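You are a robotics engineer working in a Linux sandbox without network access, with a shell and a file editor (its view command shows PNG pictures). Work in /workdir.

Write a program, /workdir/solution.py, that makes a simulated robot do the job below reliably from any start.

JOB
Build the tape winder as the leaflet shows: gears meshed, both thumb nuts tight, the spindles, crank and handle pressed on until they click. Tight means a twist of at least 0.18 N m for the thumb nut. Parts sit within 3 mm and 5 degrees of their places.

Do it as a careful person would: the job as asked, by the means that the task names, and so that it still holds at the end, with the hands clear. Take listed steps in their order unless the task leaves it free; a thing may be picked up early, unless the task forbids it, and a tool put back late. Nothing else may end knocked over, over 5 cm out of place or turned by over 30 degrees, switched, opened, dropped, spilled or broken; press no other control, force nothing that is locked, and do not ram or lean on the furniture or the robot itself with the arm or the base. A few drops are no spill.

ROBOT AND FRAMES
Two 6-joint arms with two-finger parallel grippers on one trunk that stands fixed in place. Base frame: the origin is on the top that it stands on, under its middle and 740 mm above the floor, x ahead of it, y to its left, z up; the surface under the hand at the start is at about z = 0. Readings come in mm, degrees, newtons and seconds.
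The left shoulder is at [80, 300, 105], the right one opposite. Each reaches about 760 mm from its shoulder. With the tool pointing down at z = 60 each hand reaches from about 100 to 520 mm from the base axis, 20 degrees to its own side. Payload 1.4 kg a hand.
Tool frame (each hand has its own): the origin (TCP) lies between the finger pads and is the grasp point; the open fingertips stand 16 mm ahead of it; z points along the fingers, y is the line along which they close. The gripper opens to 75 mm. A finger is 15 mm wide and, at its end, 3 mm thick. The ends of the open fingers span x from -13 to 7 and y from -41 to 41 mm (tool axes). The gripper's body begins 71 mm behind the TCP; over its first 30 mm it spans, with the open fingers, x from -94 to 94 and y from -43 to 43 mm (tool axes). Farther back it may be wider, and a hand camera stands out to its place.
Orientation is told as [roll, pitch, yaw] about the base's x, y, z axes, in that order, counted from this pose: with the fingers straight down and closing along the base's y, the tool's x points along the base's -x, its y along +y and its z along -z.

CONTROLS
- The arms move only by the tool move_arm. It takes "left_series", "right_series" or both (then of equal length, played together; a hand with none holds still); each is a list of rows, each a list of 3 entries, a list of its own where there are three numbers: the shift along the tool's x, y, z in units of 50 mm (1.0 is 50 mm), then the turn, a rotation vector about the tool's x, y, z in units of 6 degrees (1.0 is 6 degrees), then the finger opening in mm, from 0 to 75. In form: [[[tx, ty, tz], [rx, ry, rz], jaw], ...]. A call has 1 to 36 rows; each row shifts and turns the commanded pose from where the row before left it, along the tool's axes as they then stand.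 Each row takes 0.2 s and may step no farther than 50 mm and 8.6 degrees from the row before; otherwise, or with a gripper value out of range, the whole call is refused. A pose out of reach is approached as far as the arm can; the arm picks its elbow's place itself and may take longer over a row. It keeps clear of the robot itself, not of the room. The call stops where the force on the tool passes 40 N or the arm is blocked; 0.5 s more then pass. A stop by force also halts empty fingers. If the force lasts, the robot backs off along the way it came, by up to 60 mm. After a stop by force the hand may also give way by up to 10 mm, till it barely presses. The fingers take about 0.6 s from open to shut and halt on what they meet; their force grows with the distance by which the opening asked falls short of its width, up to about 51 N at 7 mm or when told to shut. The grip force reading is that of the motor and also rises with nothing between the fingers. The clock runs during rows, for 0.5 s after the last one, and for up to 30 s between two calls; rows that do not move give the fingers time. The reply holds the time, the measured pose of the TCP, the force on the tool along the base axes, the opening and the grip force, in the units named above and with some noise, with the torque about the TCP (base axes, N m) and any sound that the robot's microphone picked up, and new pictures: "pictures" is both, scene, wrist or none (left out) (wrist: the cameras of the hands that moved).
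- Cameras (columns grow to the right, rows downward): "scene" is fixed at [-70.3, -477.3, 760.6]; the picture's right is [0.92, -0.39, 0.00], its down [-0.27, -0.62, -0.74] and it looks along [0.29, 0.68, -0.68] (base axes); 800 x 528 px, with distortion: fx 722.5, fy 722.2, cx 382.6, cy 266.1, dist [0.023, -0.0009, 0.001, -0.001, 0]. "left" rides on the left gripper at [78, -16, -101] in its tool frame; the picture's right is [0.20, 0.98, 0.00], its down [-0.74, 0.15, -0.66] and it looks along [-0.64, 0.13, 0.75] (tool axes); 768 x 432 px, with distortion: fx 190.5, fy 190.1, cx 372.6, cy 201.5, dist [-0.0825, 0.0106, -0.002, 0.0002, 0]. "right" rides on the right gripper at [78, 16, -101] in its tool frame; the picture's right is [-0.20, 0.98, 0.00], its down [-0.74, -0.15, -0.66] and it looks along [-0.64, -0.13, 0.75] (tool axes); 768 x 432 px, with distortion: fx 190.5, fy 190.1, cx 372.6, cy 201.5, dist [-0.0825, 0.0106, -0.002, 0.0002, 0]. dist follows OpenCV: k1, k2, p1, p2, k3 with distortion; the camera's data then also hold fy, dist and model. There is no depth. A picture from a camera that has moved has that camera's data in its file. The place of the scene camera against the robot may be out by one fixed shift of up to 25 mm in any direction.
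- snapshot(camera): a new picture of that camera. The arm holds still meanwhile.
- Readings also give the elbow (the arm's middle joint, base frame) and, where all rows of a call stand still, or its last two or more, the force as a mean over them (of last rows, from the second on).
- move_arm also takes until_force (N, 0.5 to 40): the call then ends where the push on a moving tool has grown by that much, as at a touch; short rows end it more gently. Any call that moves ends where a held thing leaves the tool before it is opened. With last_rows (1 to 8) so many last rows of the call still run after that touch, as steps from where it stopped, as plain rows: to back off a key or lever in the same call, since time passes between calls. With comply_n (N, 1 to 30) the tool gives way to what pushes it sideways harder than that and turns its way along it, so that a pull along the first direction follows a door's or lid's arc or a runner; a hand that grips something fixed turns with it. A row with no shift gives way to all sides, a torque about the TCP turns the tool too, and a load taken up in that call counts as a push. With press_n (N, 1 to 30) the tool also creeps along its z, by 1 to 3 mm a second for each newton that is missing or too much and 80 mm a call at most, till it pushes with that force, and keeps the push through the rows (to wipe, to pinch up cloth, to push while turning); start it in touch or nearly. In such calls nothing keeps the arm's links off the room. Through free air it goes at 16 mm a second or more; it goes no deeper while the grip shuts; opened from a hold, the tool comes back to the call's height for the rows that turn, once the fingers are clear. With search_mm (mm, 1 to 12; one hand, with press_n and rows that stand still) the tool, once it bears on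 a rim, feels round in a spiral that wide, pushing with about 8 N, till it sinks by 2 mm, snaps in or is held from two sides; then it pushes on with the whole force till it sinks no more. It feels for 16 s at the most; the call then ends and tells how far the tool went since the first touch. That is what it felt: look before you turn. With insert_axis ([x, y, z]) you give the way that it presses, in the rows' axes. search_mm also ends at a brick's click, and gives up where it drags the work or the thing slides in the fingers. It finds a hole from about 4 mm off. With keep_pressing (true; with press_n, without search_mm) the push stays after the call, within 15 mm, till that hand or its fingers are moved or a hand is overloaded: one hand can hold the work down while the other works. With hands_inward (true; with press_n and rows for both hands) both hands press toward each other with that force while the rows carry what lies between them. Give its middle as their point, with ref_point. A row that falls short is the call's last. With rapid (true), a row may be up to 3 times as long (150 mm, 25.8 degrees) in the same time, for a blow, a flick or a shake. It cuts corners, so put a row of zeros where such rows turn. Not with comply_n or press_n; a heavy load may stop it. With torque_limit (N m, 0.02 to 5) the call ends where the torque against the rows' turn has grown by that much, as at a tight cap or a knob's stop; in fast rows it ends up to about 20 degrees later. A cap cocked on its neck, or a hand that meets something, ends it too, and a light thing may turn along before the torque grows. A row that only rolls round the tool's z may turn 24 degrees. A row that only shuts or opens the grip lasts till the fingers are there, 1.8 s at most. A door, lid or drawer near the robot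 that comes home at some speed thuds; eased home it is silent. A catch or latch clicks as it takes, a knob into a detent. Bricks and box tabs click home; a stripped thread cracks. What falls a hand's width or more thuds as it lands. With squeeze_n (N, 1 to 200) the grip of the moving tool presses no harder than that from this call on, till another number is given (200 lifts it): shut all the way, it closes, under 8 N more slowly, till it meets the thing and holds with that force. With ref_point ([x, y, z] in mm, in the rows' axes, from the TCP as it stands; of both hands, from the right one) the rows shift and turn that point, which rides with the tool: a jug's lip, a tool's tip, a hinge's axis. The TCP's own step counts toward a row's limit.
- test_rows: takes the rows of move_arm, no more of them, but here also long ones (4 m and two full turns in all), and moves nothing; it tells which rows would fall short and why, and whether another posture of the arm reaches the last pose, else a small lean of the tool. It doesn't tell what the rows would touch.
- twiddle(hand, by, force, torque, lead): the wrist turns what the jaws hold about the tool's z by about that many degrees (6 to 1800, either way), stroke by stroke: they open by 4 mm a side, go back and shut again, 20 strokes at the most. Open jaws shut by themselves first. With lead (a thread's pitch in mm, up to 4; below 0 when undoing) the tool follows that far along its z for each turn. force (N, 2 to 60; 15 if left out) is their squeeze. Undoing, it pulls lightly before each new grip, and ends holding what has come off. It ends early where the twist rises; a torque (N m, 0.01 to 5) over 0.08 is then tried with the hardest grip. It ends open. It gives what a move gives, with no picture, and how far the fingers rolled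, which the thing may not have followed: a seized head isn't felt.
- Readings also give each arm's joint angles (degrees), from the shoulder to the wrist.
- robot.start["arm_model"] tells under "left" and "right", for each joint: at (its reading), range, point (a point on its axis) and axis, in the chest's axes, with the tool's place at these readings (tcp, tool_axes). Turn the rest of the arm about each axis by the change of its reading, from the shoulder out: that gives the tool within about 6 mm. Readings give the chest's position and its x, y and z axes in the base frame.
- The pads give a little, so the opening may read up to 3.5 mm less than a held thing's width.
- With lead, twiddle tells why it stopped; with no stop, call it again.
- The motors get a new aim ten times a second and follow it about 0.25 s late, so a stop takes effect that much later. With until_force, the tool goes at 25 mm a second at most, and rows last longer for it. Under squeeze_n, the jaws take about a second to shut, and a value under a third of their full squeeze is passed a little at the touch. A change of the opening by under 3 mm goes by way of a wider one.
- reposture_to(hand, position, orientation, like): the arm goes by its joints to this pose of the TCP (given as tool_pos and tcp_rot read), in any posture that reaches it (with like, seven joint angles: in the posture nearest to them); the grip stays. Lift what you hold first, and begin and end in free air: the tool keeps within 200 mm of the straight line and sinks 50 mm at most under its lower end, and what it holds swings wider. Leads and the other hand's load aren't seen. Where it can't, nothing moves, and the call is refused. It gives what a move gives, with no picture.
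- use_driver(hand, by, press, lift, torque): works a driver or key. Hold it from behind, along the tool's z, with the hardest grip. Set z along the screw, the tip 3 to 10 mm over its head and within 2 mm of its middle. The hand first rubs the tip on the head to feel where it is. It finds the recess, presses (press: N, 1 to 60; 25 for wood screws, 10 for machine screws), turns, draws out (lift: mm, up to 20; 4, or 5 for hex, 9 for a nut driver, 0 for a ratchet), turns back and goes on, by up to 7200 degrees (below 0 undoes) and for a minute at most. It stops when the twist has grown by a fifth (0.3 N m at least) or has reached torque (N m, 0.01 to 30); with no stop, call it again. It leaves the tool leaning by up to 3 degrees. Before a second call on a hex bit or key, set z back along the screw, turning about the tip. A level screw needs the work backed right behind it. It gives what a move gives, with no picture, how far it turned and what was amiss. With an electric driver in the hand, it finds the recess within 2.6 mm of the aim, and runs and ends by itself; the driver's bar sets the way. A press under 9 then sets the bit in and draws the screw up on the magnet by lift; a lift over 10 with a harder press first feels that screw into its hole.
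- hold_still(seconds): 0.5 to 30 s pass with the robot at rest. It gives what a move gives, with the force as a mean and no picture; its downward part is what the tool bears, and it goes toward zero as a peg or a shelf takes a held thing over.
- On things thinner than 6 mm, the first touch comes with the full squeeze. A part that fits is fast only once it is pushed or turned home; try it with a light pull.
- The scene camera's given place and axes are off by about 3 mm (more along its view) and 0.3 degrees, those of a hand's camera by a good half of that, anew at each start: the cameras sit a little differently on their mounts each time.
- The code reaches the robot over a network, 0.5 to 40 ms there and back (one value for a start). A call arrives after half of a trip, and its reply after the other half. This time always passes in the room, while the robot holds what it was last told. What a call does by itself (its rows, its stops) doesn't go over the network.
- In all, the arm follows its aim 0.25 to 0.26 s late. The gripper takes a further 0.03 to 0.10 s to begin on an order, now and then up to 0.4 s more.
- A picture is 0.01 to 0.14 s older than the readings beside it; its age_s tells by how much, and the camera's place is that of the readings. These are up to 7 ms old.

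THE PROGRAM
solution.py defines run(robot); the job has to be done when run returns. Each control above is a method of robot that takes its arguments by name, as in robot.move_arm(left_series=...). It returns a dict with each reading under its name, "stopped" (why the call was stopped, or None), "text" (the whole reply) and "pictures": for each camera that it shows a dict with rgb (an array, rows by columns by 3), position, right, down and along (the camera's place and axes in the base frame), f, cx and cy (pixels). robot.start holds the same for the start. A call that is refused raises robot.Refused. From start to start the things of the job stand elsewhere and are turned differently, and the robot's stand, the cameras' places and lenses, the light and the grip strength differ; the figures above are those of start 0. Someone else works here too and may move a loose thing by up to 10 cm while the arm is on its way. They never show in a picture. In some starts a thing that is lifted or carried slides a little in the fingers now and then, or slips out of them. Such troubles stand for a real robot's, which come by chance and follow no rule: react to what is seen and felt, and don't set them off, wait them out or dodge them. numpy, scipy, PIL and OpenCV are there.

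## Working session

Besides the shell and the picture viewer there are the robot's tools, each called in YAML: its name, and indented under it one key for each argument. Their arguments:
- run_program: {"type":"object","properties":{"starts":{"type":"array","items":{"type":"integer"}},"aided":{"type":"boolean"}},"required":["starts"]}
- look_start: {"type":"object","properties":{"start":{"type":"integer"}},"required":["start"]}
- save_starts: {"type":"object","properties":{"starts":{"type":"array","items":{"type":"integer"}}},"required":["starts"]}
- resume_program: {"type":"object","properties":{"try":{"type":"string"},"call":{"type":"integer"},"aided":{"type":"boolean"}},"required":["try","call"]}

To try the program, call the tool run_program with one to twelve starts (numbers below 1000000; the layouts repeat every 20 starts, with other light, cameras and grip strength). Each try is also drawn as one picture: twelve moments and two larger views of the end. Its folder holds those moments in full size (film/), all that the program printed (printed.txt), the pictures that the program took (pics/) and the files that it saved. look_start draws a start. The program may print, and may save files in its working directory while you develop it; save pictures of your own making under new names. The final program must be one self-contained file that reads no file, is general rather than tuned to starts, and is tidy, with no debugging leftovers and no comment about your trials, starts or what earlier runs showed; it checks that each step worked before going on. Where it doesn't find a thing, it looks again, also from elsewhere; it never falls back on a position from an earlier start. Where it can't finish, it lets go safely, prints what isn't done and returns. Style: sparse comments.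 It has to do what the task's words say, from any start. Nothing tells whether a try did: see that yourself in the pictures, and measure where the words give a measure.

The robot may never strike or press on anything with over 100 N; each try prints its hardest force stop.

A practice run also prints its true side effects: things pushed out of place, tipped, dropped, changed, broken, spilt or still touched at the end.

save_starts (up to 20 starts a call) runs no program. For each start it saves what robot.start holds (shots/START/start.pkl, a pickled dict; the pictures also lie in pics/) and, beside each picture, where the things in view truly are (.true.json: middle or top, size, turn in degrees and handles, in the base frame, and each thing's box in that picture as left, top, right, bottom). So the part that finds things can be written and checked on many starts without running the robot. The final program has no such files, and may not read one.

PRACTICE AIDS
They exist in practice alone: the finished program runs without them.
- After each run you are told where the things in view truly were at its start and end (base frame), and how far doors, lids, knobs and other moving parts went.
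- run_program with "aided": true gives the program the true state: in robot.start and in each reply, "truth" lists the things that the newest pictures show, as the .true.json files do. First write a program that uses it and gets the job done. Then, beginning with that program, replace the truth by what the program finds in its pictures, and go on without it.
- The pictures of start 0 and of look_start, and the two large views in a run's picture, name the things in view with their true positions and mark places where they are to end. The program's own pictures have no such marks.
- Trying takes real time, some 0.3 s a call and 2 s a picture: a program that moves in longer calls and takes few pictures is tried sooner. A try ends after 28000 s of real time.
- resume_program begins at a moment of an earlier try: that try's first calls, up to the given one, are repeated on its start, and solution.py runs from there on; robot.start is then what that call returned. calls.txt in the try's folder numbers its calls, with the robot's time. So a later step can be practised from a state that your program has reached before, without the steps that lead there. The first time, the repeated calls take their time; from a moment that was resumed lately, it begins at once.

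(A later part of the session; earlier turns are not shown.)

```bash
cd /workdir; cat src/f_job.py
```

```text
# ---------------------------------------------------------------- the job

OVERHEAD = 98.
LOOKOUTS = [(270, 190, 140, 0, 0), (300, 30, 120, -45, 0), (290, 170, 120, -80, 0), (290, 200, 120, 70, 0),
            (300, 450, 120, 25, 0), (320, 150, 120, -10, 20)]
FURTHER = [(200, 110, 150, -55, 0), (350, 300, 140, 0, 0), (340, -90, 130, -55, 15), (290, 560, 130, 50, 0),
           (200, 400, 150, 35, 0), (400, 90, 130, -30, 5), (190, -60, 140, -70, 0), (400, 480, 130, 25, 5)]
# The crank goes on with its end over the double gear's hub, which bears it while the handle is pressed on.
CRANK_SEAT, CRANK_AT_REST = upright([*STUDS[2], 46], 120 * DEG), -60 * DEG
NUT_SEAT, THREAD, PITCH = 60.1, 7.3, 1.25

# The leaflet's steps: the part, its seat on the base, and the height at which it starts to go on.
STEPS = [*[(BEARING, upright([*p, 17.5]), 23.2) for p in STUDS],
         (SPINDLE_GEAR, upright([*STUDS[0], 17.5]), 24.5),
         (CRANK_GEAR, upright([*STUDS[2], 17.5]), 24.5),
         (DOUBLE_GEAR, upright([*STUDS[1], 17.5]), 28.),
         *[(PILLAR, upright([*p, PLATE]), ROD_TOP) for p in RODS],
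         (DECK, upright([RODS[0][0], 0, 50]), ROD_TOP),
         *[(WASHER, upright([*p, 58.1]), ROD_TOP) for p in RODS],
         *[(NUT, upright([*p, NUT_SEAT + THREAD]), ROD_TOP) for p in RODS],
         (IDLER, upright([RODS[0][0], PEG, 58.1]), 63.5),
         (DRIVE, upright([*STUDS[0], 58.2]), 63.5),
         (CRANK, CRANK_SEAT, 55.5),
         (HANDLE, CRANK_SEAT @ pose((0, -CRANK_ARM, 8.2)), 66.)]
NUT_GRIP, STROKE, TWIST = tool_pose((0, 0, 7 + TIP)), 106, .3
CLICKING = (IDLER, DRIVE, CRANK, HANDLE)
# Parts that go on another one with some play: that one, the point on it, and how far it may tilt and turn.
RIDERS = {IDLER: (DECK, (0, PEG, 8.1), (0, 0, 1)), CRANK: (CRANK_GEAR, (0, 0, 38), (1.2, 1.2, 0)),
          HANDLE: (CRANK, (0, -CRANK_ARM, 8.2), (0, 0, 3))}


def clearance(tool, jaw, points):
    """Roughly the least distance from the points to the fingers and the gripper's body."""
    x, y, z = at(inv(tool), points).T
    y = np.abs(y) - jaw / 2
    thick, back = np.interp(z, [-55, -10, 16], [26, 7, 3]), np.interp(z, [-45, -10, 2, 16], [-45, -25, -17, -5.5])
    fingers = np.max([x - 7, back - x, -y, y - thick, z - TIP], 0)
    housing = np.max([np.abs(x) - 94, y + jaw / 2 - 50, z + 66], 0)
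    return min(fingers.min(), housing.min() - 4)


def borne_out(view, body, least=.25):
    return (view.supports.get(body) or 0) > .45 and view.agreement.get(body, 0) > least


class Builder:
    def __init__(self, robot):
        self.robot, self.arm = robot, Arm(robot)
        self.world = World(self.arm)
        self.held, self.likeness, self.mounted, self.sources = None, 0., [], {}

    # Looking

    def look(self, view=None, fingers=False):
        """Takes in the last picture, gives up loose parts that have gone, and looks out for all that is missing."""
        world, view = self.world, view or self.world.view()
        for body, support in world.see(view, fingers).items():
            near = body.parent is None and (fingers or norm(body.T[:3, 3] - view.eye) < 300)
            if near and support is not None and support < (.35 if fingers else .08):
                dbg("gone", body.kind.name, body.index, support)  #DBG
                world.lose(body, rough=False)
        if world.discover(view, [b for b in world.bodies if b.T is None]):
            world.see(view, fingers)
        deck = world.body(DECK)
        if deck.T is not None and deck.parent is None and borne_out(view, deck) and view.reversed_deck(deck.T):
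            deck.T = deck.T @ upright((0, 0, 0), np.pi)
            dbg("deck reversed")  #DBG
        dbg_view(self, view)  #DBG
        return view

    def visit(self, x, y, z, yaw, lean):
        goal = tool_pose((x, y, z + 25 * bool(self.held)), yaw * DEG, lean * DEG)
        self.arm.follow(self.arm.route(goal), still=2, picture=True)
        return self.look(fingers=self.arm.width > 74)

    def survey(self):
        """Looks round, then goes through the same pictures again with what they taught about the arm."""
        world = self.world
        views = [self.visit(*lookout) for lookout in LOOKOUTS]
        world.forget()
        for view in views:
            self.look(view, True)
        self.arm.limits[1, 3] -= max(0, world.x[3] - .5 * DEG)  # the wrist meets its stop that much sooner
        dbg("cal", world.x[:6] / DEG, world.x[6], world.x[7:12] / DEG, world.x[12:15], world.x[15:18] / DEG, world.fingers.T[:3, 3])  #DBG

    def search(self, body):
        self.rise()
        body.rough = True
        last = (self.world.tool()[:3, 3] if body.last is None else body.last)[:2]
        for lookout in sorted(LOOKOUTS + FURTHER, key=lambda p: norm(p[:2] - last)):
            self.visit(*lookout)
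            if body.T is not None:
                return
        raise Trouble(f"the {body.kind.name} is nowhere in sight")

    def askance(self, tool):
        """The pose rolled about the fingers, to the side where the wrist has more room, for a second view."""
        return tool @ upright((0, 0, 0), np.copysign(70 * DEG, self.arm.ik(tool)[5]))

    def off(self, body, seat):
        """How far the body is from the seat, in mm and degrees."""
        return between(seat, inv(self.world.base.T) @ self.world.place_of(body)) / spread(1, 1)

    # Moving

    def over(self, goal):
        """The pose above the goal at which the hand and its load clear everything on the table."""
        points = [[7, 0, TIP], [-5.5, 0, TIP]]
        if self.held:
            points = np.vstack([points, at(self.held.T, self.held.kind.points)])
        return raised(goal, max(0, OVERHEAD - at(goal, points)[:, 2].min()))

    def rise(self):
        self.arm.follow(self.arm.route(self.world.reading_for(self.over(self.world.tool())), pace=10))

    def hover(self, goal, **options):
        """Goes up, across and down to the goal."""
        here, stops = self.world.tool(), [raised(goal, 14)]
        if norm((goal - here)[:2, 3]) > 12 or norm(between(here, goal)[3:]) > 10 * DEG:
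            stops = [self.over(here), self.over(stops[0])] + stops
        way = self.arm.route(*map(self.world.reading_for, stops))
        if self.arm.settle(self.world.reading_for(goal), way, **options)["stopped"]:
            raise Trouble("the hand was stopped on its way")

    def align(self, goal, within=.7):
        """Brings the tool to rest at the goal, closely across and roughly in height."""
        read = self.world.reading_for(goal)
        for attempt in range(5):
            error = between(self.arm.read, read)
            dbg("  align", error[:3], error[3:] / DEG)  #DBG
            if norm(error[:2]) < within + .15 * attempt and abs(error[2]) < 2.5 + attempt and norm(error[3:]) < .8 * DEG:
                break
            self.arm.settle(nudged(read, -error * (.35 if attempt and norm(error[:3]) < 2 else 0)))

    def shift(self, height, **options):
        """Goes straight up or down by the height."""
        return self.arm.glide(self.world.reading_for(raised(self.world.tool(), height)), **options)

    def descend(self, goal, beyond):
        """Goes the last stretch down to a grip, in small steps where the joints stick. Returns how far short it ends."""
        world, arm, gaps = self.world, self.arm, []
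        self.shift(goal[2, 3] + 1.5 - world.tool()[2, 3])
        for _ in range(7):
            left = between(world.tool(), goal)[:3]
            dbg("  at grip", left)  #DBG
            gaps.append(-left[2])
            aside = left[:2] * .7 * (norm(left[:2]) > 1.8)
            if left[2] > beyond:
                self.shift(1)
            elif (left[2] < -.9 or aside.any()) and (len(gaps) < 4 or np.ptp(gaps[-4:]) > 1.2):
                arm.play([nudged(arm.aim, np.r_[aside, np.clip(left[2], -2.2, 0), 0, 0, 0])] * 2)
            else:
                break
        return world.tool()[2, 3] - goal[2, 3]

    def press(self, force, depth, pace=3.):
        """Goes down till the push has grown by the force, and eases off."""
        arm, aim, read = self.arm, self.arm.aim, self.arm.read
        reply = self.shift(-depth - 1.3 * force - 3, pace=pace, touching=True, until_force=force)
        if not reply["stopped"]:
            arm.play(line(arm.aim, raised(arm.aim, arm.read[2, 3] - arm.aim[2, 3])))
        dbg("  press", force, bool(reply["stopped"]), reply["left_force"], between(read, arm.read)[:3], between(aim, arm.aim)[:3])  #DBG

    def roll(self, place, grip, start, end, drop=0., step=7., **options):
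        """Turns the tool from one yaw to another about an upright axis; `grip` is its pose on that axis at yaw 0."""
        yaws = np.linspace(start, end, int(abs(end - start) / (step * DEG)) + 2)[1:]
        goals = [upright(place - UP * drop * min(1, (i + 1) / 2), yaw) @ grip for i, yaw in enumerate(yaws)]
        return self.arm.follow(self.world.angles_for(goals), rapid=step > 8, **options)

    # Choosing grips

    def obstacles(self, but):
        return np.vstack([at(self.world.place_of(b), b.kind.points) for b in self.world.known() if b is not but])

    def cost(self, tool, jaw, points, headroom):
        """How awkward a tool pose is: out of reach, close to things, far round, or with the camera by the shoulder."""
        arm = self.arm
        read = self.world.reading_for(raised(tool, headroom + 10))
        q = arm.ik(read)
        miss = between(arm.fk(q), read)
        margin = min((q - arm.limits[0]).min(), (arm.limits[1] - q).min()) / DEG
        return (20 * norm(miss / spread(1, 1)) + 2 * max(0, 4 - margin) + max(0, 55 - q[2] / DEG) / 2
                + max(0, 9 - clearance(tool, jaw, points)) ** 2 / 2 + abs(q[5]) / DEG / 30
                + max(0, 85 - norm(at(tool, [78, 0, -101])[:2] - arm.pivots[0, :2])))

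    def grip_on(self, body, yaw, lean=0.):
        tool = tool_pose((0, 0, 0), yaw, lean)
        tip = tool[:3, :3] @ [.5, 0, TIP]
        tool[:3, 3] = at(self.world.place_of(body), [0, 0, body.kind.tips + 6.5 * np.sin(lean)]) - tip
        return tool

    def seat_costs(self, kind, hold, seat, travel, points):
        """Cost and tool yaw for each way in which a part, held like that, can be brought to its seat."""
        goal = self.world.base.T @ seat
        poses = [goal] if kind.turns else [upright(goal[:3, 3], self.arm.radial(goal) + turn * DEG - heading(inv(hold)))
                                           for turn in range(-80, 81, 16)]
        return [(self.cost(T @ inv(hold), kind.width + 9, points, travel + 4), heading(T @ inv(hold))) for T in poses]

    def choose_grip(self, body, seat, travel):
        """Yaw and lean of the tool, to suit the arm both where the part lies and at its seat."""
        kind, points, T = body.kind, self.obstacles(body), self.world.place_of(body)
        yaws = self.arm.radial(T) + np.arange(-80, 81, 20) * DEG
        if kind.turns:
            yaws = [heading(T) + (side + off) * DEG for side in (-90, 90) for off in ((0,) if kind is DECK else (-20, 0, 20))]
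        best = (np.inf,)
        for lean in np.arange(0, 33, 4) * DEG:
            later = None
            for yaw in yaws:
                grip = self.grip_on(body, yaw, lean)
                if kind.turns or later is None:
                    later = min(self.seat_costs(kind, inv(grip) @ T, seat, travel, points))[0]
                now = self.cost(grip, kind.width + 14, points, kind.height - kind.tips + 5)
                best = min(best, (now + later + lean / DEG / 2, yaw, lean))
            if best[0] < lean / DEG / 2 + 4 + 12 * kind.turns:
                break
        dbg("grip", kind.name, best[0], best[1] / DEG, best[2] / DEG, self.arm.ik(self.grip_on(body, *best[1:])) / DEG)  #DBG
        return best[1:]

    def choose_yaw(self, body, seat, travel, tried):
        """The seat, turned to suit the arm if the held part is round, and to give a fresh view after a miss."""
        options = self.seat_costs(body.kind, body.T, seat, travel, self.obstacles(body))
        cost, yaw = min(options, key=lambda o: o[0] + sum(5 * max(0, 1 - abs(wrap(o[1] - old))) for old in tried))
        dbg("yaw", cost)  #DBG
        tried.append(yaw)
        return seat if body.kind.turns else upright(seat[:3, 3], yaw - heading(inv(body.T)) - heading(self.world.base.T))

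    # One part

    def pick(self, body, seat, travel):
        world, arm, kind = self.world, self.arm, body.kind
        yaw, lean = self.choose_grip(body, seat, travel)
        rise = kind.height - kind.tips + 5
        for extra, doubt in ((28, 4), (0, .3)) if body.rough else ((0, (1, 1, .1)),):
            above = raised(self.grip_on(body, yaw, lean), rise + extra)
            self.hover(self.askance(above) if extra else above, jaw=kind.width + 14, picture=True)
            world.loosen(body, spread(doubt, 0))
            expected = body.T
            view = self.look()
            dbg("  above", None if body.T is None else (body.T - expected)[:3, 3], view.supports.get(body), view.agreement.get(body))  #DBG
            if body.T is not None and not borne_out(view, body, .15):
                world.lose(body)
            if body.T is None or norm((body.T - expected)[:3, 3]) > 15 or kind.turns and abs(wrap(heading(body.T) - heading(expected))) > .3:
                raise Trouble("it is not where it was")
        grip = self.grip_on(body, yaw, lean)
        self.align(raised(grip, rise), 1.)
        if self.descend(grip, np.clip(kind.tips + 1, 2, 5)) > 3 - min(kind.tips, 0):
            world.lose(body)
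            raise Trouble("something is in the fingers' way")
        arm.wait(2, jaw=0, picture=True, squeeze_n=200)
        if abs(arm.width + 1 - kind.width) > 3.5:
            world.lose(body)
            raise Trouble("the fingers missed it")
        place = world.tool() @ self.centred(body)
        if body.parent is None:
            body.T[:2, 3] = place[:2, 3]
            world.loosen(body, spread((1, 1, .2), (.5, .5, 4 * kind.turns)))
            self.likeness = self.look().agreement.get(body, 0)
        if body.T is None:
            body.T = place
        if body.parent is None:
            self.sources[kind] = body.T
        world.set(body, self.centred(body), spread((.4, .15, .5), (.5, 1, .5)), TOOL)
        self.held, arm.load = body, kind.width
        arm.sounds.clear()
        dbg("  held", self.likeness, arm.width, arm.reply["left_grasp_force"], body.T[:3, 3], "was", (inv(world.tool()) @ place)[:3, 3])  #DBG
        self.shift(14)

    def centred(self, body):
        """The body's pose on the tool once the fingers have shut on it."""
        T = inv(self.world.tool()) @ self.world.place_of(body)
        T[1, 3] = self.world.fingers.T[1, 3]
        return T

    def put_down(self, place):
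        """Stands the held body at a free place on the table, turned as it was found."""
        world, body = self.world, self.held
        self.hover(upright(place + UP * 10, heading(self.sources[body.kind])) @ inv(body.T))
        for force in (6, 8):
< truncated lines 281-328 >
...2), (.5, 4, 1)))
        self.likeness = view.agreement.get(body, 0)
        dbg("  in hand", self.arm.width, body.T[:3, 3], between(body.T, pose(R=DOWN))[3:] / DEG, view.agreement.get(body), view.agreement.get(world.base))  #DBG

    def mesh(self, body, seat):
        """Twists the gear to and fro under a light push till its teeth drop between those of both neighbours."""
        world = self.world
        yaw, way = heading(world.place_of(body)), -np.sign(self.arm.q[5] + 1e-6)
        self.arm.glide(world.reading_for(self.poised(body, seat, 7.5)), pace=2.5, touching=True, still=2)
        for turn in np.array([8] * 5 + [-8] * 8 + [8] * 3) * way * DEG:
            off = self.off(body, seat)
            dbg("  mesh", off)  #DBG
            if off[2] < 5.5 or norm(off[:2]) > 3.5:
                break
            place = at(world.base.T @ seat, [0, 0, min(off[2], 9.5) - 3.5])
            self.roll(place, inv(body.T), yaw, yaw + turn, touching=True, still=2)
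            yaw += turn

    def clicked(self, body):
        return body.kind in CLICKING and any("snap" in sound for sound in self.arm.sounds)

    def push_home(self, body, seat, travel, leeway):
        """Presses the body down, harder if it sticks on the way. Tells whether it got home."""
        kind, left = body.kind, self.off(body, seat)[2]
        home = 10 if kind is WASHER else min(5, .62 * travel)
        for force in (6, 8, 11, 14) if kind in CLICKING else (6, 8, 11):
            self.press(force, max(left, 0), 4. if left > 20 else 2.5)
            *aside, left = self.off(body, seat)[:3]
            dbg("  in", self.off(body, seat), *self.arm.sounds)  #DBG
            if self.clicked(body):
                return True
            if norm(aside) > leeway or force > 6 and left > max(travel - 2, home + .8):
                return False
            if kind not in CLICKING and left < (home if force > 6 else home - 2.5):
                return True
        return False

    def insert(self, body, seat, travel, miss):
        """Tries the seat, then points round it that lie that far off."""
        for k in range(5):
            aside = np.r_[spin(UP * (k * np.pi / 2 + miss))[:2, 0] * miss * (k > 0), 0, 0, 0, 0]
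            if k:
                self.shift(travel + 6 - self.off(body, seat)[2])
            self.align(self.poised(body, nudged(seat, aside), travel + 4))
            dbg("  over", self.off(body, seat), aside[:2])  #DBG
            if body.kind is DOUBLE_GEAR:
                self.mesh(body, seat)
            if self.push_home(body, seat, travel, 3.3 + miss / 2):
                return
            if not miss:
                break
        raise Trouble("it does not go on")

    def release(self, body, seat):
        """Lets go, and checks from above that the body sits on its seat."""
        world, kind = self.world, body.kind
        left = upright(seat[:3, 3], heading(inv(world.base.T) @ world.place_of(body)))
        self.held = self.arm.load = None
        self.arm.wait(2, jaw=kind.width + 9)
        play = 2 if kind is HANDLE else .3
        sigma = spread((play, play, 2), (1, 1, 3 * bool(kind.teeth or kind.turns)))
        world.set(body, left, sigma, world.base)
        self.shift(max(25, kind.height - kind.tips + 12), still=2, picture=True)
        for again in (False, True):
            if again:
                self.hover(self.askance(raised(world.tool(), 10)), picture=True)
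            view = self.look()
            if not borne_out(view, body):
                world.relocate(view, body, [raised(left, z) for z in (0, 4, 8, 13)], sigma)
            dbg("  left at", self.off(body, seat), view.supports.get(body), view.agreement.get(body))  #DBG
            if borne_out(view, body) or self.clicked(body):
                break
        if self.clicked(body):
            return
        if not borne_out(view, body, .18):
            world.lose(body)
            raise Trouble("it did not stay where it was put")
        if self.off(body, seat)[2] > 2.5:
            raise Trouble("it stands too high")

    def recover(self):
        """Gets the hand clear after a mishap, with its load if it still has one."""
        if self.held and not self.arm.load:
            self.world.lose(self.held)
            self.held = None
        if not self.held and self.arm.jaw < self.arm.width - 2:
            self.arm.wait(2, jaw=self.arm.width + 10)
        self.rise()

    def mount(self, kind, seat, entry):
        world = self.world
        body = min((b for b in world.bodies if b.kind is kind and b not in self.mounted),
                   key=lambda b: np.inf if b.T is None else norm(b.T[:2, 3] - self.arm.pivots[0, :2]))
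        travel, tried = entry - seat[2, 3], []
        for _ in range(10):
            try:
                for needed in (world.base, body):
                    if needed.T is None:
                        self.search(needed)
                if self.held is not body:
                    self.pick(body, seat, travel)
                leaning = -body.T[2, 2] < np.cos(10 * DEG)
                if kind is HANDLE and leaning or kind in (IDLER, DRIVE) and len(tried) in (2, 5):
                    self.put_down(self.sources[NUT][:3, 3])
                    self.pick(body, seat, travel)
                miss = (0, 1.6, 2.8)[len(tried) % 3]
                turned = self.choose_yaw(body, seat, travel, tried)
                if kind in RIDERS:
                    self.look_at_carrier(body, turned)
                self.present(body, self.on_carrier(kind, turned), travel)
                aimed = self.on_carrier(kind, turned)
                self.insert(body, aimed, travel, miss)
                self.release(body, aimed)
                self.mounted.append(body)
                dbg_mark("placed " + kind.name)  #DBG
                return body
            except Trouble as why:
                print(f"{kind.name}: {why}")
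                dbg("TROUBLE", kind.name, why)  #DBG
                self.recover()
        raise Trouble(f"the {kind.name} is not in place")

    # A nut, given by the point on the base at which its underside is reckoned to be

    def swing(self, point, turn, **options):
        """Turns the hand about the nut's rod, to that many degrees from the arm's direction. Returns how far it went."""
        place = at(self.world.base.T, point)
        out = self.arm.radial(pose(place))
        start = wrap(heading(self.world.tool()) - out)
        self.roll(place, NUT_GRIP, out + start, out + turn * DEG, **options)
        return start - wrap(heading(self.world.tool()) - out)

    def take_nut(self, point, squeeze, look):
        """Swings the open fingers back, high enough to clear the deck's rib, and shuts them on the nut."""
        world, arm = self.world, self.arm
        clear = np.r_[point[:2], max(point[2] + .7, NUT_SEAT + 5.5)]
        lift = at(world.base.T @ pose(clear), NUT_GRIP[:3, 3])[2] - world.tool()[2, 3]
        if lift > 3:
            self.shift(lift)
        self.swing(clear, STROKE, step=18, jaw=42, picture=look, still=2, torque_limit=.45)
        if arm.reply["stopped"]:
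            raise Trouble("the fingers caught on something")
        if look:
            world.loosen(world.base, spread((1, 1, 0), (0, 0, 1)))
            self.check_base(self.look())
        goal = upright(at(world.base.T, point), heading(world.tool())) @ NUT_GRIP
        dbg("  nut", self.mounted[-1].T[:3, 3], between(world.tool(), goal)[:3], "base", world.base.T[:2, 3], heading(world.base.T) / DEG, arm.reply["time"])  #DBG
        if norm(between(world.tool(), goal)[:3]) > 2.5:
            arm.glide(world.reading_for(goal), pace=2)
        arm.wait(1, jaw=0, squeeze_n=squeeze)
        if abs(arm.width + 1 - NUT.width) > 4:
            raise Trouble("the fingers missed it")

    def run_down(self, nut, point, idle):
        """Turns the nut on, stroke by stroke, till it stops. `idle` gathers the twist read while it runs free."""
        arm = self.arm
        for stroke in range(16):
            self.take_nut(point, 20, stroke % 5 == 0)
            fast = point[2] > NUT_SEAT + 1.6
            turned = self.swing(point, -STROKE, step=15 if fast else 7, drop=1.5, touching=True, torque_limit=.25 if fast else .12)
            stopped, twist = arm.reply["stopped"], arm.reply["left_torque"][2]
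            nut.T[2, 3] = point[2] = max(NUT_SEAT, point[2] - PITCH * turned / (2 * np.pi))
            self.world.loosen(nut, spread((0, 0, .3), 0))
            dbg("  stroke", turned / DEG, point[2] - NUT_SEAT, stopped, arm.reply["left_torque"], arm.reply["left_force"], arm.width)  #DBG
            arm.wait(1, jaw=34)
            if not stopped:
                idle.append(twist)
            elif point[2] < NUT_SEAT + 3:
                return
        raise Trouble("it does not come down")

    def tighten(self, point, idle):
        """Turns on in small steps, with the hardest grip, till the twist read is well over the one asked."""
        arm = self.arm
        self.take_nut(point, 200, True)
        place, yaw, twists = at(self.world.base.T, point), heading(self.world.tool()), [0.]
        while len(twists) < 32 and np.mean(twists[-2:]) < TWIST:
            self.roll(place, NUT_GRIP, yaw, yaw - 4 * DEG, 1.5, touching=True, still=2)
            twists.append(arm.reply["left_torque"][2] - idle)
            yaw -= 4 * DEG
        dbg("  twists", np.array(twists), idle)  #DBG
        arm.play(line(arm.aim, arm.read))
        arm.wait(1, jaw=34)
        if np.mean(twists[-2:]) < TWIST:
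            raise Trouble("it is not tight yet")
        print(f"thumb nut: tightened with {twists[-1]:.2f} N m")

    def screw(self, nut, seat):
        point, idle = seat[:3, 3].copy(), []
        for _ in range(4):
            try:
                if self.world.base.T is None:
                    self.search(self.world.base)
                place = at(self.world.base.T, point)
                self.hover(upright(place + UP * 20, self.arm.radial(pose(place)) + STROKE * DEG) @ NUT_GRIP, jaw=42, picture=True)
                self.check_base(self.look())
                self.shift(max(point[2], NUT_SEAT + 5) - point[2] - 19)
                self.run_down(nut, point, idle)
                self.tighten(point, np.median(idle or .1))
                self.shift(25)
                dbg_mark("tight")  #DBG
                return
            except Trouble as why:
                print(f"thumb nut: {why}")
                dbg("TROUBLE", "screw", why)  #DBG
                self.recover()
        raise Trouble("the thumb nut is not tight")

    # The crank

    def crank_angle(self):
        x, y = self.world.body(HANDLE).T[:2, 3] - STUDS[2]
        return np.arctan2(x, -y)

    def turn_crank(self):
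        """Pushes the crank round, with its handle loose between the fingers, till it points as in the leaflet."""
        world, crank, handle = self.world, self.world.body(CRANK), self.world.body(HANDLE)
        grip = tool_pose((0, -CRANK_ARM, 22 + TIP), -90 * DEG)
        rest, slack, way = upright(CRANK_SEAT[:3, 3], CRANK_AT_REST), {1: 14 * DEG, -1: 10 * DEG, 0: 0}, 0
        for attempt in range(6):
            left = wrap(self.crank_angle() - CRANK_AT_REST - np.pi / 2) + np.pi / 2
            dbg("crank off", left / DEG, wrap(heading(crank.T) - CRANK_AT_REST) / DEG, handle.T[:3, 3])  #DBG
            if abs(left) < (1.6 + .3 * attempt) * DEG:
                return
            slack[way] += np.clip(way * left * .3, -2 * DEG, 2 * DEG)
            way = 1 if left > 0 else -1
            place, end = at(world.base.T, rest[:3, 3]), heading(world.base.T @ rest)
            start = upright(place, end + left) @ grip
            self.hover(raised(start, 18), jaw=HANDLE.width + 14)
            self.align(raised(start, 18), 1.2)
            self.descend(start, 4)
            self.arm.wait(1, jaw=HANDLE.width + 2.5)
            self.roll(place, grip, end + left, end - way * slack[way], step=4, still=2)
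            dbg("  turned", between(world.tool(), upright(place, end) @ grip), self.arm.width, self.arm.reply["left_force"])  #DBG
            self.arm.wait(1, jaw=HANDLE.width + 14)
            world.set(crank, rest, spread((.3, .3, .5), (.5, .5, 6)), world.base)
            world.set(handle, rest @ pose(RIDERS[HANDLE][1]), spread((3, 3, .5), (.5, .5, 0)), world.base)
            self.shift(35, still=2, picture=True)
            view = self.look()
            if not borne_out(view, handle, .15):
                break
        raise Trouble("the crank does not point as in the leaflet")

    def level_crank(self):
        """The crank tips its gear within the bearing's play; a light push behind the hub stands it up again."""
        behind = at(self.world.place_of(self.world.body(CRANK)), [0, 6.5, CRANK.solids[0].z1])
        goal = tool_pose(behind + UP * (TIP + 8), heading(self.world.base.T))
        self.hover(goal, jaw=4)
        self.align(goal)
        self.press(5, 8, 2.5)
        self.shift(30)

    # The whole

    def build(self, steps):
        """Works through the steps, striking off each one that is done."""
        while steps:
            kind, seat, entry = steps[0]
            body = self.mount(kind, seat, entry)
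            if kind is NUT:
                self.screw(body, seat)
            if kind is HANDLE:
                self.turn_crank()
                self.level_crank()
            del steps[0]

    def inspect(self):
        """Looks the winder over from two sides. Returns the names of the outer parts that neither view bears out."""
        self.rise()
        self.arm.wait(1, jaw=75)
        x, y = self.world.base.T[:2, 3]
        views = [self.visit(x - 10, y + side, 135, yaw, 0) for side, yaw in ((-25, 0), (-10, -70))]
        outer = [b for b in self.mounted if b.kind not in (BEARING, SPINDLE_GEAR, PILLAR, WASHER)]
        dbg("final", [(b.kind.name, [(round(v.supports.get(b) or -1, 2), round(v.agreement.get(b, -1), 2)) for v in views]) for b in outer])  #DBG
        dbg("crank", heading(self.world.body(CRANK).T) / DEG)  #DBG
        return [b.kind.name for b in outer if not any(borne_out(view, b, .15) for view in views)]

    def withdraw(self):
        """Puts back whatever is still held and takes the hand clear."""
        if self.held:
            self.put_down(self.sources[self.held.kind][:3, 3])
        self.rise()
        self.arm.follow(self.arm.route(raised(self.arm.read, 30)), jaw=75)


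def run(robot):
    builder, steps = Builder(robot), list(STEPS)
    builder = dbg_builder(robot)  #DBG
    try:
        builder.survey()
        builder.build(steps)
        amiss = builder.inspect()
        print(f"Not seen in place at the end: {', '.join(amiss)}." if amiss else "The tape winder is built.")
    except (Trouble, robot.Refused) as why:
        print(f"Stopped: {why}. Not done: {', '.join(step[0].name for step in steps)}.")
    try:
        builder.withdraw()
    except (Trouble, robot.Refused):
        robot.move_arm(left_series=[[[0, 0, 0], [0, 0, 0], 75]])
```

```bash
cd /workdir; sed -n 278,332p src/f_job.py; cat src/d_arm.py
```

```text
        world, body = self.world, self.held
        self.hover(upright(place + UP * 10, heading(self.sources[body.kind])) @ inv(body.T))
        for force in (6, 8):
            gap = world.place_of(body)[2, 3] - place[2]
            if gap > 1.5:
                self.press(force, gap, 2.5)
        T = world.place_of(body)
        dbg("  put down", T[:3, 3] - place)  #DBG
        self.held = self.arm.load = None
        self.arm.wait(2, jaw=body.kind.width + 12)
        world.set(body, upright([*T[:2, 3], place[2]], heading(T)), spread((2, 2, .3), 0))
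        self.shift(body.kind.height - body.kind.tips + 8)

    def check_base(self, view):
        world, base = self.world, self.world.base
        if base.T is not None and not borne_out(view, base):
            world.relocate(view, base, [base.T], spread((8, 8, .2), (.1, .1, 5)))
        if base.T is None or not borne_out(view, base):
            world.lose(base)
            raise Trouble("the base is not where it was")

    def poised(self, body, seat, height):
        """The tool's pose with the held body that high over the seat."""
        return raised(self.world.base.T @ seat, height) @ inv(body.T)

    def look_at_carrier(self, body, seat):
        """Looks past the held body at the part that is to bear it."""
        carrier, _, play = RIDERS[body.kind]
        self.hover(self.over(self.poised(body, seat, 0) @ pose((0, -20, 0))), picture=True)
        self.world.loosen(self.world.body(carrier), spread((.4, .4, 0), play))
        self.check_base(self.look())

    def on_carrier(self, kind, seat):
        """The seat, moved along with the part that bears it if that one has play."""
        if kind not in RIDERS:
            return seat
        carrier, peg, _ = RIDERS[kind]
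        return upright([*at(self.world.body(carrier).T, peg)[:2], seat[2, 3]], heading(seat))

    def present(self, body, seat, travel):
        """Holds the body just over where it goes on, and looks at both."""
        world = self.world
        self.hover(self.poised(body, seat, travel + 4), picture=True)
        world.loosen(body, spread((.5, .1, 1), (.3, 2, .3)))
        world.loosen(world.base, spread((.5, .5, 0), (0, 0, .3)))
        before, view = body.T, self.look()
        self.check_base(view)
        if not borne_out(view, body) or norm((body.T - before)[:3, 3]) > 1.5 or view.agreement[body] < .65 * self.likeness:
            down = -world.tool()[2, :3]
            poses = [nudged(before, np.r_[down * slid, 0, turn * DEG, 0]) for slid in (0, 4, 8) for turn in (0, -10, 10)]
            world.relocate(view, body, [body.T] + poses, spread((1.5, .3, 2), (.5, 4, 1)))
        self.likeness = view.agreement.get(body, 0)
        dbg("  in hand", self.arm.width, body.T[:3, 3], between(body.T, pose(R=DOWN))[3:] / DEG, view.agreement.get(body), view.agreement.get(world.base))  #DBG

    def mesh(self, body, seat):


# ---------------------------------------------------------------- the arm

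class Arm:
    """The left arm as its motors see it. `aim` follows the commanded pose and `read` the measured one."""
    JOINTS = [0, 1, 3, 4, 5, 6]
    LAG = np.array([.2, .7, .45, .35, .2, .25]) * DEG

    def __init__(self, robot):
        self.robot, start = robot, robot.start
        model, chest = start["arm_model"]["left"], np.array(start["chest position"])
        self.zero = np.radians(model["at"])[self.JOINTS]
        self.limits = np.radians(model["range"])[self.JOINTS].T + np.array([[3], [-3]]) * DEG
        self.pivots = np.array(model["point"])[self.JOINTS] + chest
        self.axes = np.array([a / norm(a) for a in np.array(model["axis"])[self.JOINTS]])
        self.home = frame(model["tcp"] + chest, model["tool_axes"])
        self.sounds = []
        self.take(start)
        self.aim, self.jaw, self.load = self.read, 75., None

    def chain(self, q):
        """Tool pose, and the joints' pivots and axes."""
        T, pivots, axes = np.eye(4), [], []
        for pivot, axis, angle in zip(self.pivots, self.axes, q - self.zero):
            pivots.append(at(T, pivot))
            axes.append(T[:3, :3] @ axis)
            R = spin(axis * angle)
            T = T @ pose(pivot - R @ pivot, R)
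        return T @ self.home, np.array(pivots), np.array(axes)

    def fk(self, q):
        return self.chain(q)[0]

    def radial(self, T):
        out = T[:2, 3] - self.pivots[0, :2]
        return np.arctan2(out[1], out[0])

    def ik(self, goal, q=None):
        """Joint angles within their limits; where the pose is out of reach, the tool's turn gives way first."""
        if q is None:
            q = np.r_[-self.radial(goal), self.q[1:5], wrap(heading(goal) - self.radial(goal))]
        weights = np.array([1, 1, 1, 40, 40, 40])
        for _ in range(60):
            T, pivots, axes = self.chain(q)
            J = np.c_[np.cross(axes, T[:3, 3] - pivots), axes].T * weights[:, None]
            error = between(T, goal) * weights
            free = np.ones(6)
            for _ in range(2):
                A = J * free
                step = np.linalg.solve(A.T @ A + np.eye(6) * 4, A.T @ error)
                free *= ~(((q <= self.limits[0]) & (step < 0)) | ((q >= self.limits[1]) & (step > 0)))
            size = np.abs(step).max()
            q = np.clip(q + step * min(1, .3 / (size + 1e-12)), *self.limits)
            if size < 2e-6:
                break
        return q

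    def take(self, reply):
        self.reply, self.width = reply, reply["left_grip_width"]
        self.sounds += [str(reply["heard"])] if "heard" in reply else []
        turn = Rotation.from_euler("xyz", reply["left_tcp_rot"], degrees=True).as_matrix()
        self.read = pose(reply["left_tool_pos"], turn @ DOWN)
        self.q = self.ik(self.read, np.radians(reply["left_joint angles"])[self.JOINTS])
        return reply

    def play(self, aims, jaw=None, picture=False, **options):
        """Commands the poses, one to a row."""
        self.jaw = self.jaw if jaw is None else float(np.clip(jaw, 0, 75))
        while aims:
            batch, aims, rows = aims[:36], aims[36:], []
            for aim in batch:
                step = between(np.eye(4), inv(self.aim) @ aim)
                rows.append([(step[:3] / 50).tolist(), (step[3:] / (6 * DEG)).tolist(), self.jaw])
                self.aim = aim
            reply = self.take(self.robot.move_arm(
                left_series=rows, pictures="wrist" if picture and not aims else "none", **options))
            if reply["stopped"]:
                self.aim = self.read
                break
        if self.load and abs(self.width + 1 - self.load) > 4.5:
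            self.load = None
            raise Trouble("it is not in the fingers")
        return reply

    def wait(self, rows=1, **options):
        return self.play([self.aim] * rows, **options)

    def follow(self, angles, still=1, touching=False, **options):
        """Runs through the joint angles, leading each joint by as much as friction holds it back."""
        aims, last, lead = [self.aim], self.q, 0
        for q in angles:
            if q is not last:
                lead = self.LAG * np.clip((q - last) / (.1 * DEG), -1, 1)
            aims += line(aims[-1], self.fk(q + lead), 45, 24 if options.get("rapid") else 8)
            last = q
        reply = self.play(aims[1:] + aims[-1:] * still, **options)
        if not (touching or reply["stopped"]):
            self.aim = self.fk(self.q + lead)
        return reply

    def route(self, *goals, pace=30.):
        """Joint angles along straight lines through the goals."""
        angles = [self.q]
        for goal in goals:
            first, last = angles[-1], self.ik(goal)
            start = self.fk(first)
            turn = max(norm(between(start, goal)[3:]), abs(last[5] - first[5] - last[0] + first[0]))
            count = int(max(norm((goal - start)[:3, 3]) / pace, turn / (7 * DEG))) + 1
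            for share in np.arange(1, count + 1) / count:
                q = first + (last - first) * share
                angles.append(self.ik(pose((start + (goal - start) * share)[:3, 3], self.fk(q)[:3, :3]), q))
        return angles[1:]

    def glide(self, goal, pace=5., **options):
        """A short straight move that first takes up the slack."""
        angles = self.route(goal, pace=pace)
        return self.follow([self.q + np.clip(angles[0] - self.q, -.1 * DEG, .1 * DEG)] + angles, **options)

    def settle(self, goal, before=(), **options):
        """Comes down on the goal with every joint turning the same way each time, so that a repeat cancels its error."""
        q = self.ik(goal)
        above = self.ik(raised(goal, 10), q)
        way = np.where(np.abs(above - q) > .2 * DEG, np.sign(above - q), [1, 1, 1, 1, -1, 1])
        wide = np.clip(above + way * .9 * DEG, *self.limits + np.array([[-2], [2]]) * DEG)
        return self.follow([*before, wide, wide, above, above, (above + q) / 2, q], still=2, **options)
```

```bash
cd /workdir; cat src/a_geo.py src/b_parts.py; ls runs/024_start75 runs/024_start75/film; tail -30 runs/024_start75/printed.txt | cut -c1-220
```

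```text
"""Builds the tape winder with the left arm, guided by its wrist camera.

A Kalman filter fits edge models of the parts to every picture and, along with their poses, learns
how the arm truly stands against its readings. Lengths are in mm.
"""
import cv2
import numpy as np
from scipy.spatial.transform import Rotation

DEG = np.pi / 180
DOWN = np.diag([-1., 1., -1.])
UP = np.array([0., 0., 1.])
norm = np.linalg.norm


class Trouble(Exception):
    pass


def spin(v):
    return cv2.Rodrigues(np.asarray(v, float))[0]


def pose(p=(0, 0, 0), R=np.eye(3)):
    T = np.eye(4)
    T[:3, :3], T[:3, 3] = R, p
    return T


def upright(p, yaw=0.):
    return pose(p, spin(UP * yaw))


def tool_pose(p, yaw=0., lean=0.):
    return pose(p, spin(UP * yaw) @ spin([0, -lean, 0]) @ DOWN)


def at(T, points):
    return np.asarray(points, float) @ T[:3, :3].T + T[:3, 3]


def inv(T):
    return pose(-T[:3, :3].T @ T[:3, 3], T[:3, :3].T)


def nudged(T, step):
    return pose(T[:3, 3] + step[:3], spin(step[3:]) @ T[:3, :3])


def raised(T, height):
    return pose(T[:3, 3] + UP * height, T[:3, :3])


def between(A, B):
    return np.r_[B[:3, 3] - A[:3, 3], Rotation.from_matrix(B[:3, :3] @ A[:3, :3].T).as_rotvec()]


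def line(start, goal, pace=30., turn=6.):
    step = between(start, goal)
    count = int(max(norm(step[:3]) / pace, norm(step[3:]) / (turn * DEG))) + 1
    return [nudged(start, step * (i + 1) / count) for i in range(count)]


def heading(T):
    return np.arctan2(-T[0, 1], T[1, 1])


def wrap(angle, period=2 * np.pi):
    return (angle + period / 2) % period - period / 2


def frame(position, axes):
    u, _, vt = np.linalg.svd(np.array(axes, float).T)
    return pose(position, u @ vt)


def lever(point):
    """Carries a twist about the origin over to the point."""
    M = np.eye(6)
    M[:3, 3:] = np.cross(np.eye(3), point).T
    return M


def spread(shift, turn):
    return np.r_[np.broadcast_to(shift, 3), np.broadcast_to(turn, 3) * DEG].astype(float)


# ---------------------------------------------------------------- the kit

ANY, WOOD, GREY, RED, ORANGE, YELLOW, GREEN, TEAL, BLUE, PURPLE, OTHER = range(-1, 10)
COARSE, FINE, TEETH, SOFT = 1, 2, 4, 8  # a soft edge shows only against something else
BLUNT = COARSE | FINE | SOFT


class Solid:
    """An upright cylinder, slim cone, gear or (with two sizes) box."""

    def __init__(self, colour, size, z0, z1, x=0., y=0., flare=0., teeth=0, edges=COARSE | FINE):
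        self.colour, self.size, self.z0, self.z1, self.x, self.y = colour, size, z0, z1, x, y
        self.flare, self.teeth, self.edges, self.round = flare, teeth, edges, np.isscalar(size)

    def radius(self, z):
        return self.size + self.flare * (z - self.z0)

    def rim(self, z):
        """Points round the solid, with their tangents."""
        if self.round:
            count = max(12, int(self.size * 2.4))
            a = np.arange(count) * 2 * np.pi / count
            return np.c_[np.cos(a), np.sin(a)] * self.radius(z) + [self.x, self.y], np.c_[-np.sin(a), np.cos(a)]
        corners = np.array([(1, 1), (-1, 1), (-1, -1), (1, -1)]) * self.size + [self.x, self.y]
        points, tangents = [], []
        for a, b in zip(corners, np.roll(corners, -1, 0)):
            count = max(1, int(norm(b - a) / 3.5))
            points += [a + (b - a) * (i + .5) / count for i in range(count)]
            tangents += [(b - a) / norm(b - a)] * count
        return np.array(points), np.array(tangents)

    def outline(self, eye):
        """Rows of point, tangent and use for every edge that may show from the eye."""
        flat, rows = self.z1 - self.z0 < .2, []
        for z in [self.z1] if flat else [self.z0, self.z1]:
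            p, t = self.rim(z)
            ones = np.ones(len(p))
            rows.append(np.c_[p, ones * z, t, ones * 0, ones * self.edges])
        if self.round and not flat:
            dx, dy = eye[0] - self.x, eye[1] - self.y
            side = np.arccos(np.clip(self.radius(eye[2]) / (np.hypot(dx, dy) + 1e-6), -1, 1))
            count = int(np.clip((self.z1 - self.z0) / 2.5, 1, 12))
            for a in np.arctan2(dy, dx) + np.array([-side, side]):
                rows.append([(self.x + self.radius(z) * np.cos(a), self.y + self.radius(z) * np.sin(a), z, 0, 0, 1, self.edges)
                             for z in self.z0 + (self.z1 - self.z0) * (np.arange(count) + .5) / count])
        for side in (-1, 1) if self.teeth else ():
            r = self.teeth
            a = np.arange(r) * 2 * np.pi / r + side * 1.24 / r
            rows.append(np.c_[r * np.cos(a), r * np.sin(a), 0 * a + self.z1,
                              np.cos(a - side * .35), np.sin(a - side * .35), 0 * a, 0 * a + TEETH])
        return np.vstack(rows)

    def hit(self, eye, rays):
        """Distance along each ray to the solid (inf where it misses), and whether it meets a flat end."""
        z = np.sort((np.array([[self.z0], [self.z1]]) - eye[2]) / rays[:, 2], 0)
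        o, d = eye[:2] - [self.x, self.y], rays[:, :2]
        if self.round:
            r, growth = self.radius(eye[2]), self.flare * rays[:, 2]
            a, b = (d * d).sum(1) - growth ** 2, d @ o - r * growth
            root = b * b - a * (o @ o - r * r)
            half = np.sqrt(np.maximum(root, 0))
            near, far = (-b - half) / a, np.where(root > 0, (half - b) / a, -1)
        else:
            lo, hi = (-np.array(self.size) - o) / d, (np.array(self.size) - o) / d
            near, far = np.minimum(lo, hi).max(1), np.maximum(lo, hi).min(1)
        enter = np.maximum(near, z[0])
        return np.where((enter < np.minimum(far, z[1])) & (enter > 0), enter, np.inf), z[0] > near


def spot(radius, z, x=0., y=0., colour=ANY):
    return Solid(colour, radius, z - .1, z + .01 + .1 / radius, x, y)


def gear(colour, teeth, z0, z1):
    return Solid(colour, teeth + .8, z0, z1, teeth=teeth, edges=COARSE)


class Kind:
    """A sort of part: its solids, the height it is laid out at, and where the fingertips hold it."""

    def __init__(self, name, colour, solids, rest=9., width=0., tips=0., turns=False):
        self.name, self.colour, self.solids, self.rest = name, colour, solids, rest
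        self.width, self.tips, self.turns = width, tips, turns
        self.teeth = solids[0].teeth
        self.points = np.vstack([np.c_[p, np.full(len(p), z)] for s in solids
                                 for z in np.linspace(s.z0, s.z1, 2 + int((s.z1 - s.z0) / 5)) for p in [s.rim(z)[0]]])
        self.height = max(s.z1 for s in solids)
        self.middle = (self.points.min(0) + self.points.max(0)) / 2
        self.radius = norm(self.points - self.middle, axis=1).max() + 1


STUDS = [(30.2, -21.25), (-6.7, -42.5), (-43.6, -63.75)]
RODS = [(30.3, -68.), (30.3, 68.)]
PLATE, ROD_TOP, CRANK_ARM, PEG = 16., 74.2, 33.9, 21.2

BASE = Kind("base", GREY, [Solid(GREY, (72.45, 102.3), 7.9, PLATE, edges=BLUNT), Solid(GREY, (74.7, 104.8), 4.1, 7.9, edges=BLUNT)]
            + [Solid(GREY, r, PLATE, z, *p, flare) for p in STUDS for r, z, flare in ((5.8, 16.6, 0), (4, 23, -.16))]
            + [Solid(GREY, 3.88, PLATE, ROD_TOP, *p) for p in RODS], rest=0., turns=True)
BEARING = Kind("bearing", RED, [Solid(ANY, 10.8, 0, 7), spot(9.2, 7, colour=RED), spot(6.1, 7)],
               rest=15., width=22, tips=0.)
SPINDLE_GEAR = Kind("spindle gear", YELLOW, [gear(YELLOW, 16, 12, 20.4), Solid(YELLOW, 13.5, 0, 12),
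                                             Solid(YELLOW, 5.95, 20.4, 40.7), Solid(YELLOW, 2.9, 40.7, 46)],
                    width=12, tips=23.)
CRANK_GEAR = Kind("crank gear", ORANGE, [gear(ORANGE, 26, 0, 10.4), Solid(ORANGE, 10, 10.4, 28.5),
                                         Solid(ORANGE, 4.95, 28.5, 38)], width=20, tips=13.)
DOUBLE_GEAR = Kind("double gear", TEAL, [gear(TEAL, 26, 12, 20.1), Solid(TEAL, 16.8, 0, 12, edges=COARSE),
                                         Solid(TEAL, 9.8, 20.1, 28)], width=20, tips=21.3)
PILLAR = Kind("pillar", GREY, [Solid(GREY, 8, 0, 34), spot(4.2, 34)], width=16, tips=16.)
DECK = Kind("deck", PURPLE, [Solid(PURPLE, (27, 84), 0, 8.1), Solid(PURPLE, 3, 8.1, 13, 0, PEG), spot(7.1, 8.1, 0, -21.3)]
            + [Solid(PURPLE, (27, 2.55), 8.1, 16, 0, y) for y in (-45.1, 45.1)]
            + [spot(4.55, 8.1, 0, y) for y in (-68.1, 68.1)], rest=18., width=54, tips=-5., turns=True)
WASHER = Kind("washer", GREY, [Solid(GREY, 11.95, 0, 2), spot(4.2, 2)], rest=18., width=24, tips=-5.)
NUT = Kind("thumb nut", GREEN, [Solid(GREEN, 12.8, 3.8, 14), Solid(GREEN, 8, 0, 3.8, edges=0), spot(4.2, 14)],
           width=26, tips=3.5)
IDLER, DRIVE = (Kind(name, colour, [Solid(colour, 8, 0, 8.2), Solid(colour, 4.05, 8.2, 18.2, edges=BLUNT),
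                                    Solid(colour, 2.6, 18.2, 20.8, edges=BLUNT)], width=16, tips=2.5)
                for name, colour in (("idler spindle", BLUE), ("drive spindle", RED)))
CRANK = Kind("crank", GREEN, [Solid(GREEN, 11, 0, 12.6), spot(5.25, 12.6), Solid(GREEN, (7, 20.4), 0, 8.2, 0, -20.4),
                              Solid(GREEN, 3.5, 8.2, 19.3, 0, -CRANK_ARM)], width=22, tips=2., turns=True)
HANDLE = Kind("handle", ORANGE, [Solid(ORANGE, 8.1, 0, 22.7, flare=.07), Solid(ORANGE, 7.3, 22.7, 25.4)], width=19, tips=8.)
KIT = [BASE, DECK, SPINDLE_GEAR, CRANK_GEAR, DOUBLE_GEAR, CRANK, *[BEARING] * 3, *[NUT] * 2, *[WASHER] * 2,
       *[PILLAR] * 2, IDLER, DRIVE, HANDLE]

# One finger in tool axes, y counted from its pad: the line that shows against the table, and its bulk.
FINGER_LINE = np.array([(7, 17.5, -35), (7, 7, -10), (7, 3, 15.5), (7, 0, 16), (-5.5, 0, 16), (-17, 0, 2), (-25, 0, -10)])
FINGER_BULK = np.array([[(7, 0, 16), (7, 3, 16), (-5.5, 0, 16), (-17, 0, 2), (7, 7, -10), (7, 0, -10), (-25, 0, -10)],
                        [(7, 7, -10), (7, 0, -10), (-25, 0, -10), (7, 26, -55), (7, 26, -65), (7, 0, -65), (-45, 0, -45)]])
TIP = 16.
runs/024_start75:
calls.pkl
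calls.txt
ck
film
film.png
log.txt
ov
pics
printed.txt
solution.py
start.pkl
views.pkl

runs/024_start75/film:
00_0s.png
01_59s.png
02_83s.png
03_130s.png
04_187s.png
05_274s.png
06_345s.png
07_478s.png
08_665s.png
09_872s.png
10_967s.png
11_1110s.png
thumb nut: tightened with 0.30 N m
thumb nut: it does not go on
thumb nut: tightened with 0.50 N m
Stopped: the crank does not point as in the leaflet. Not done: handle.
```

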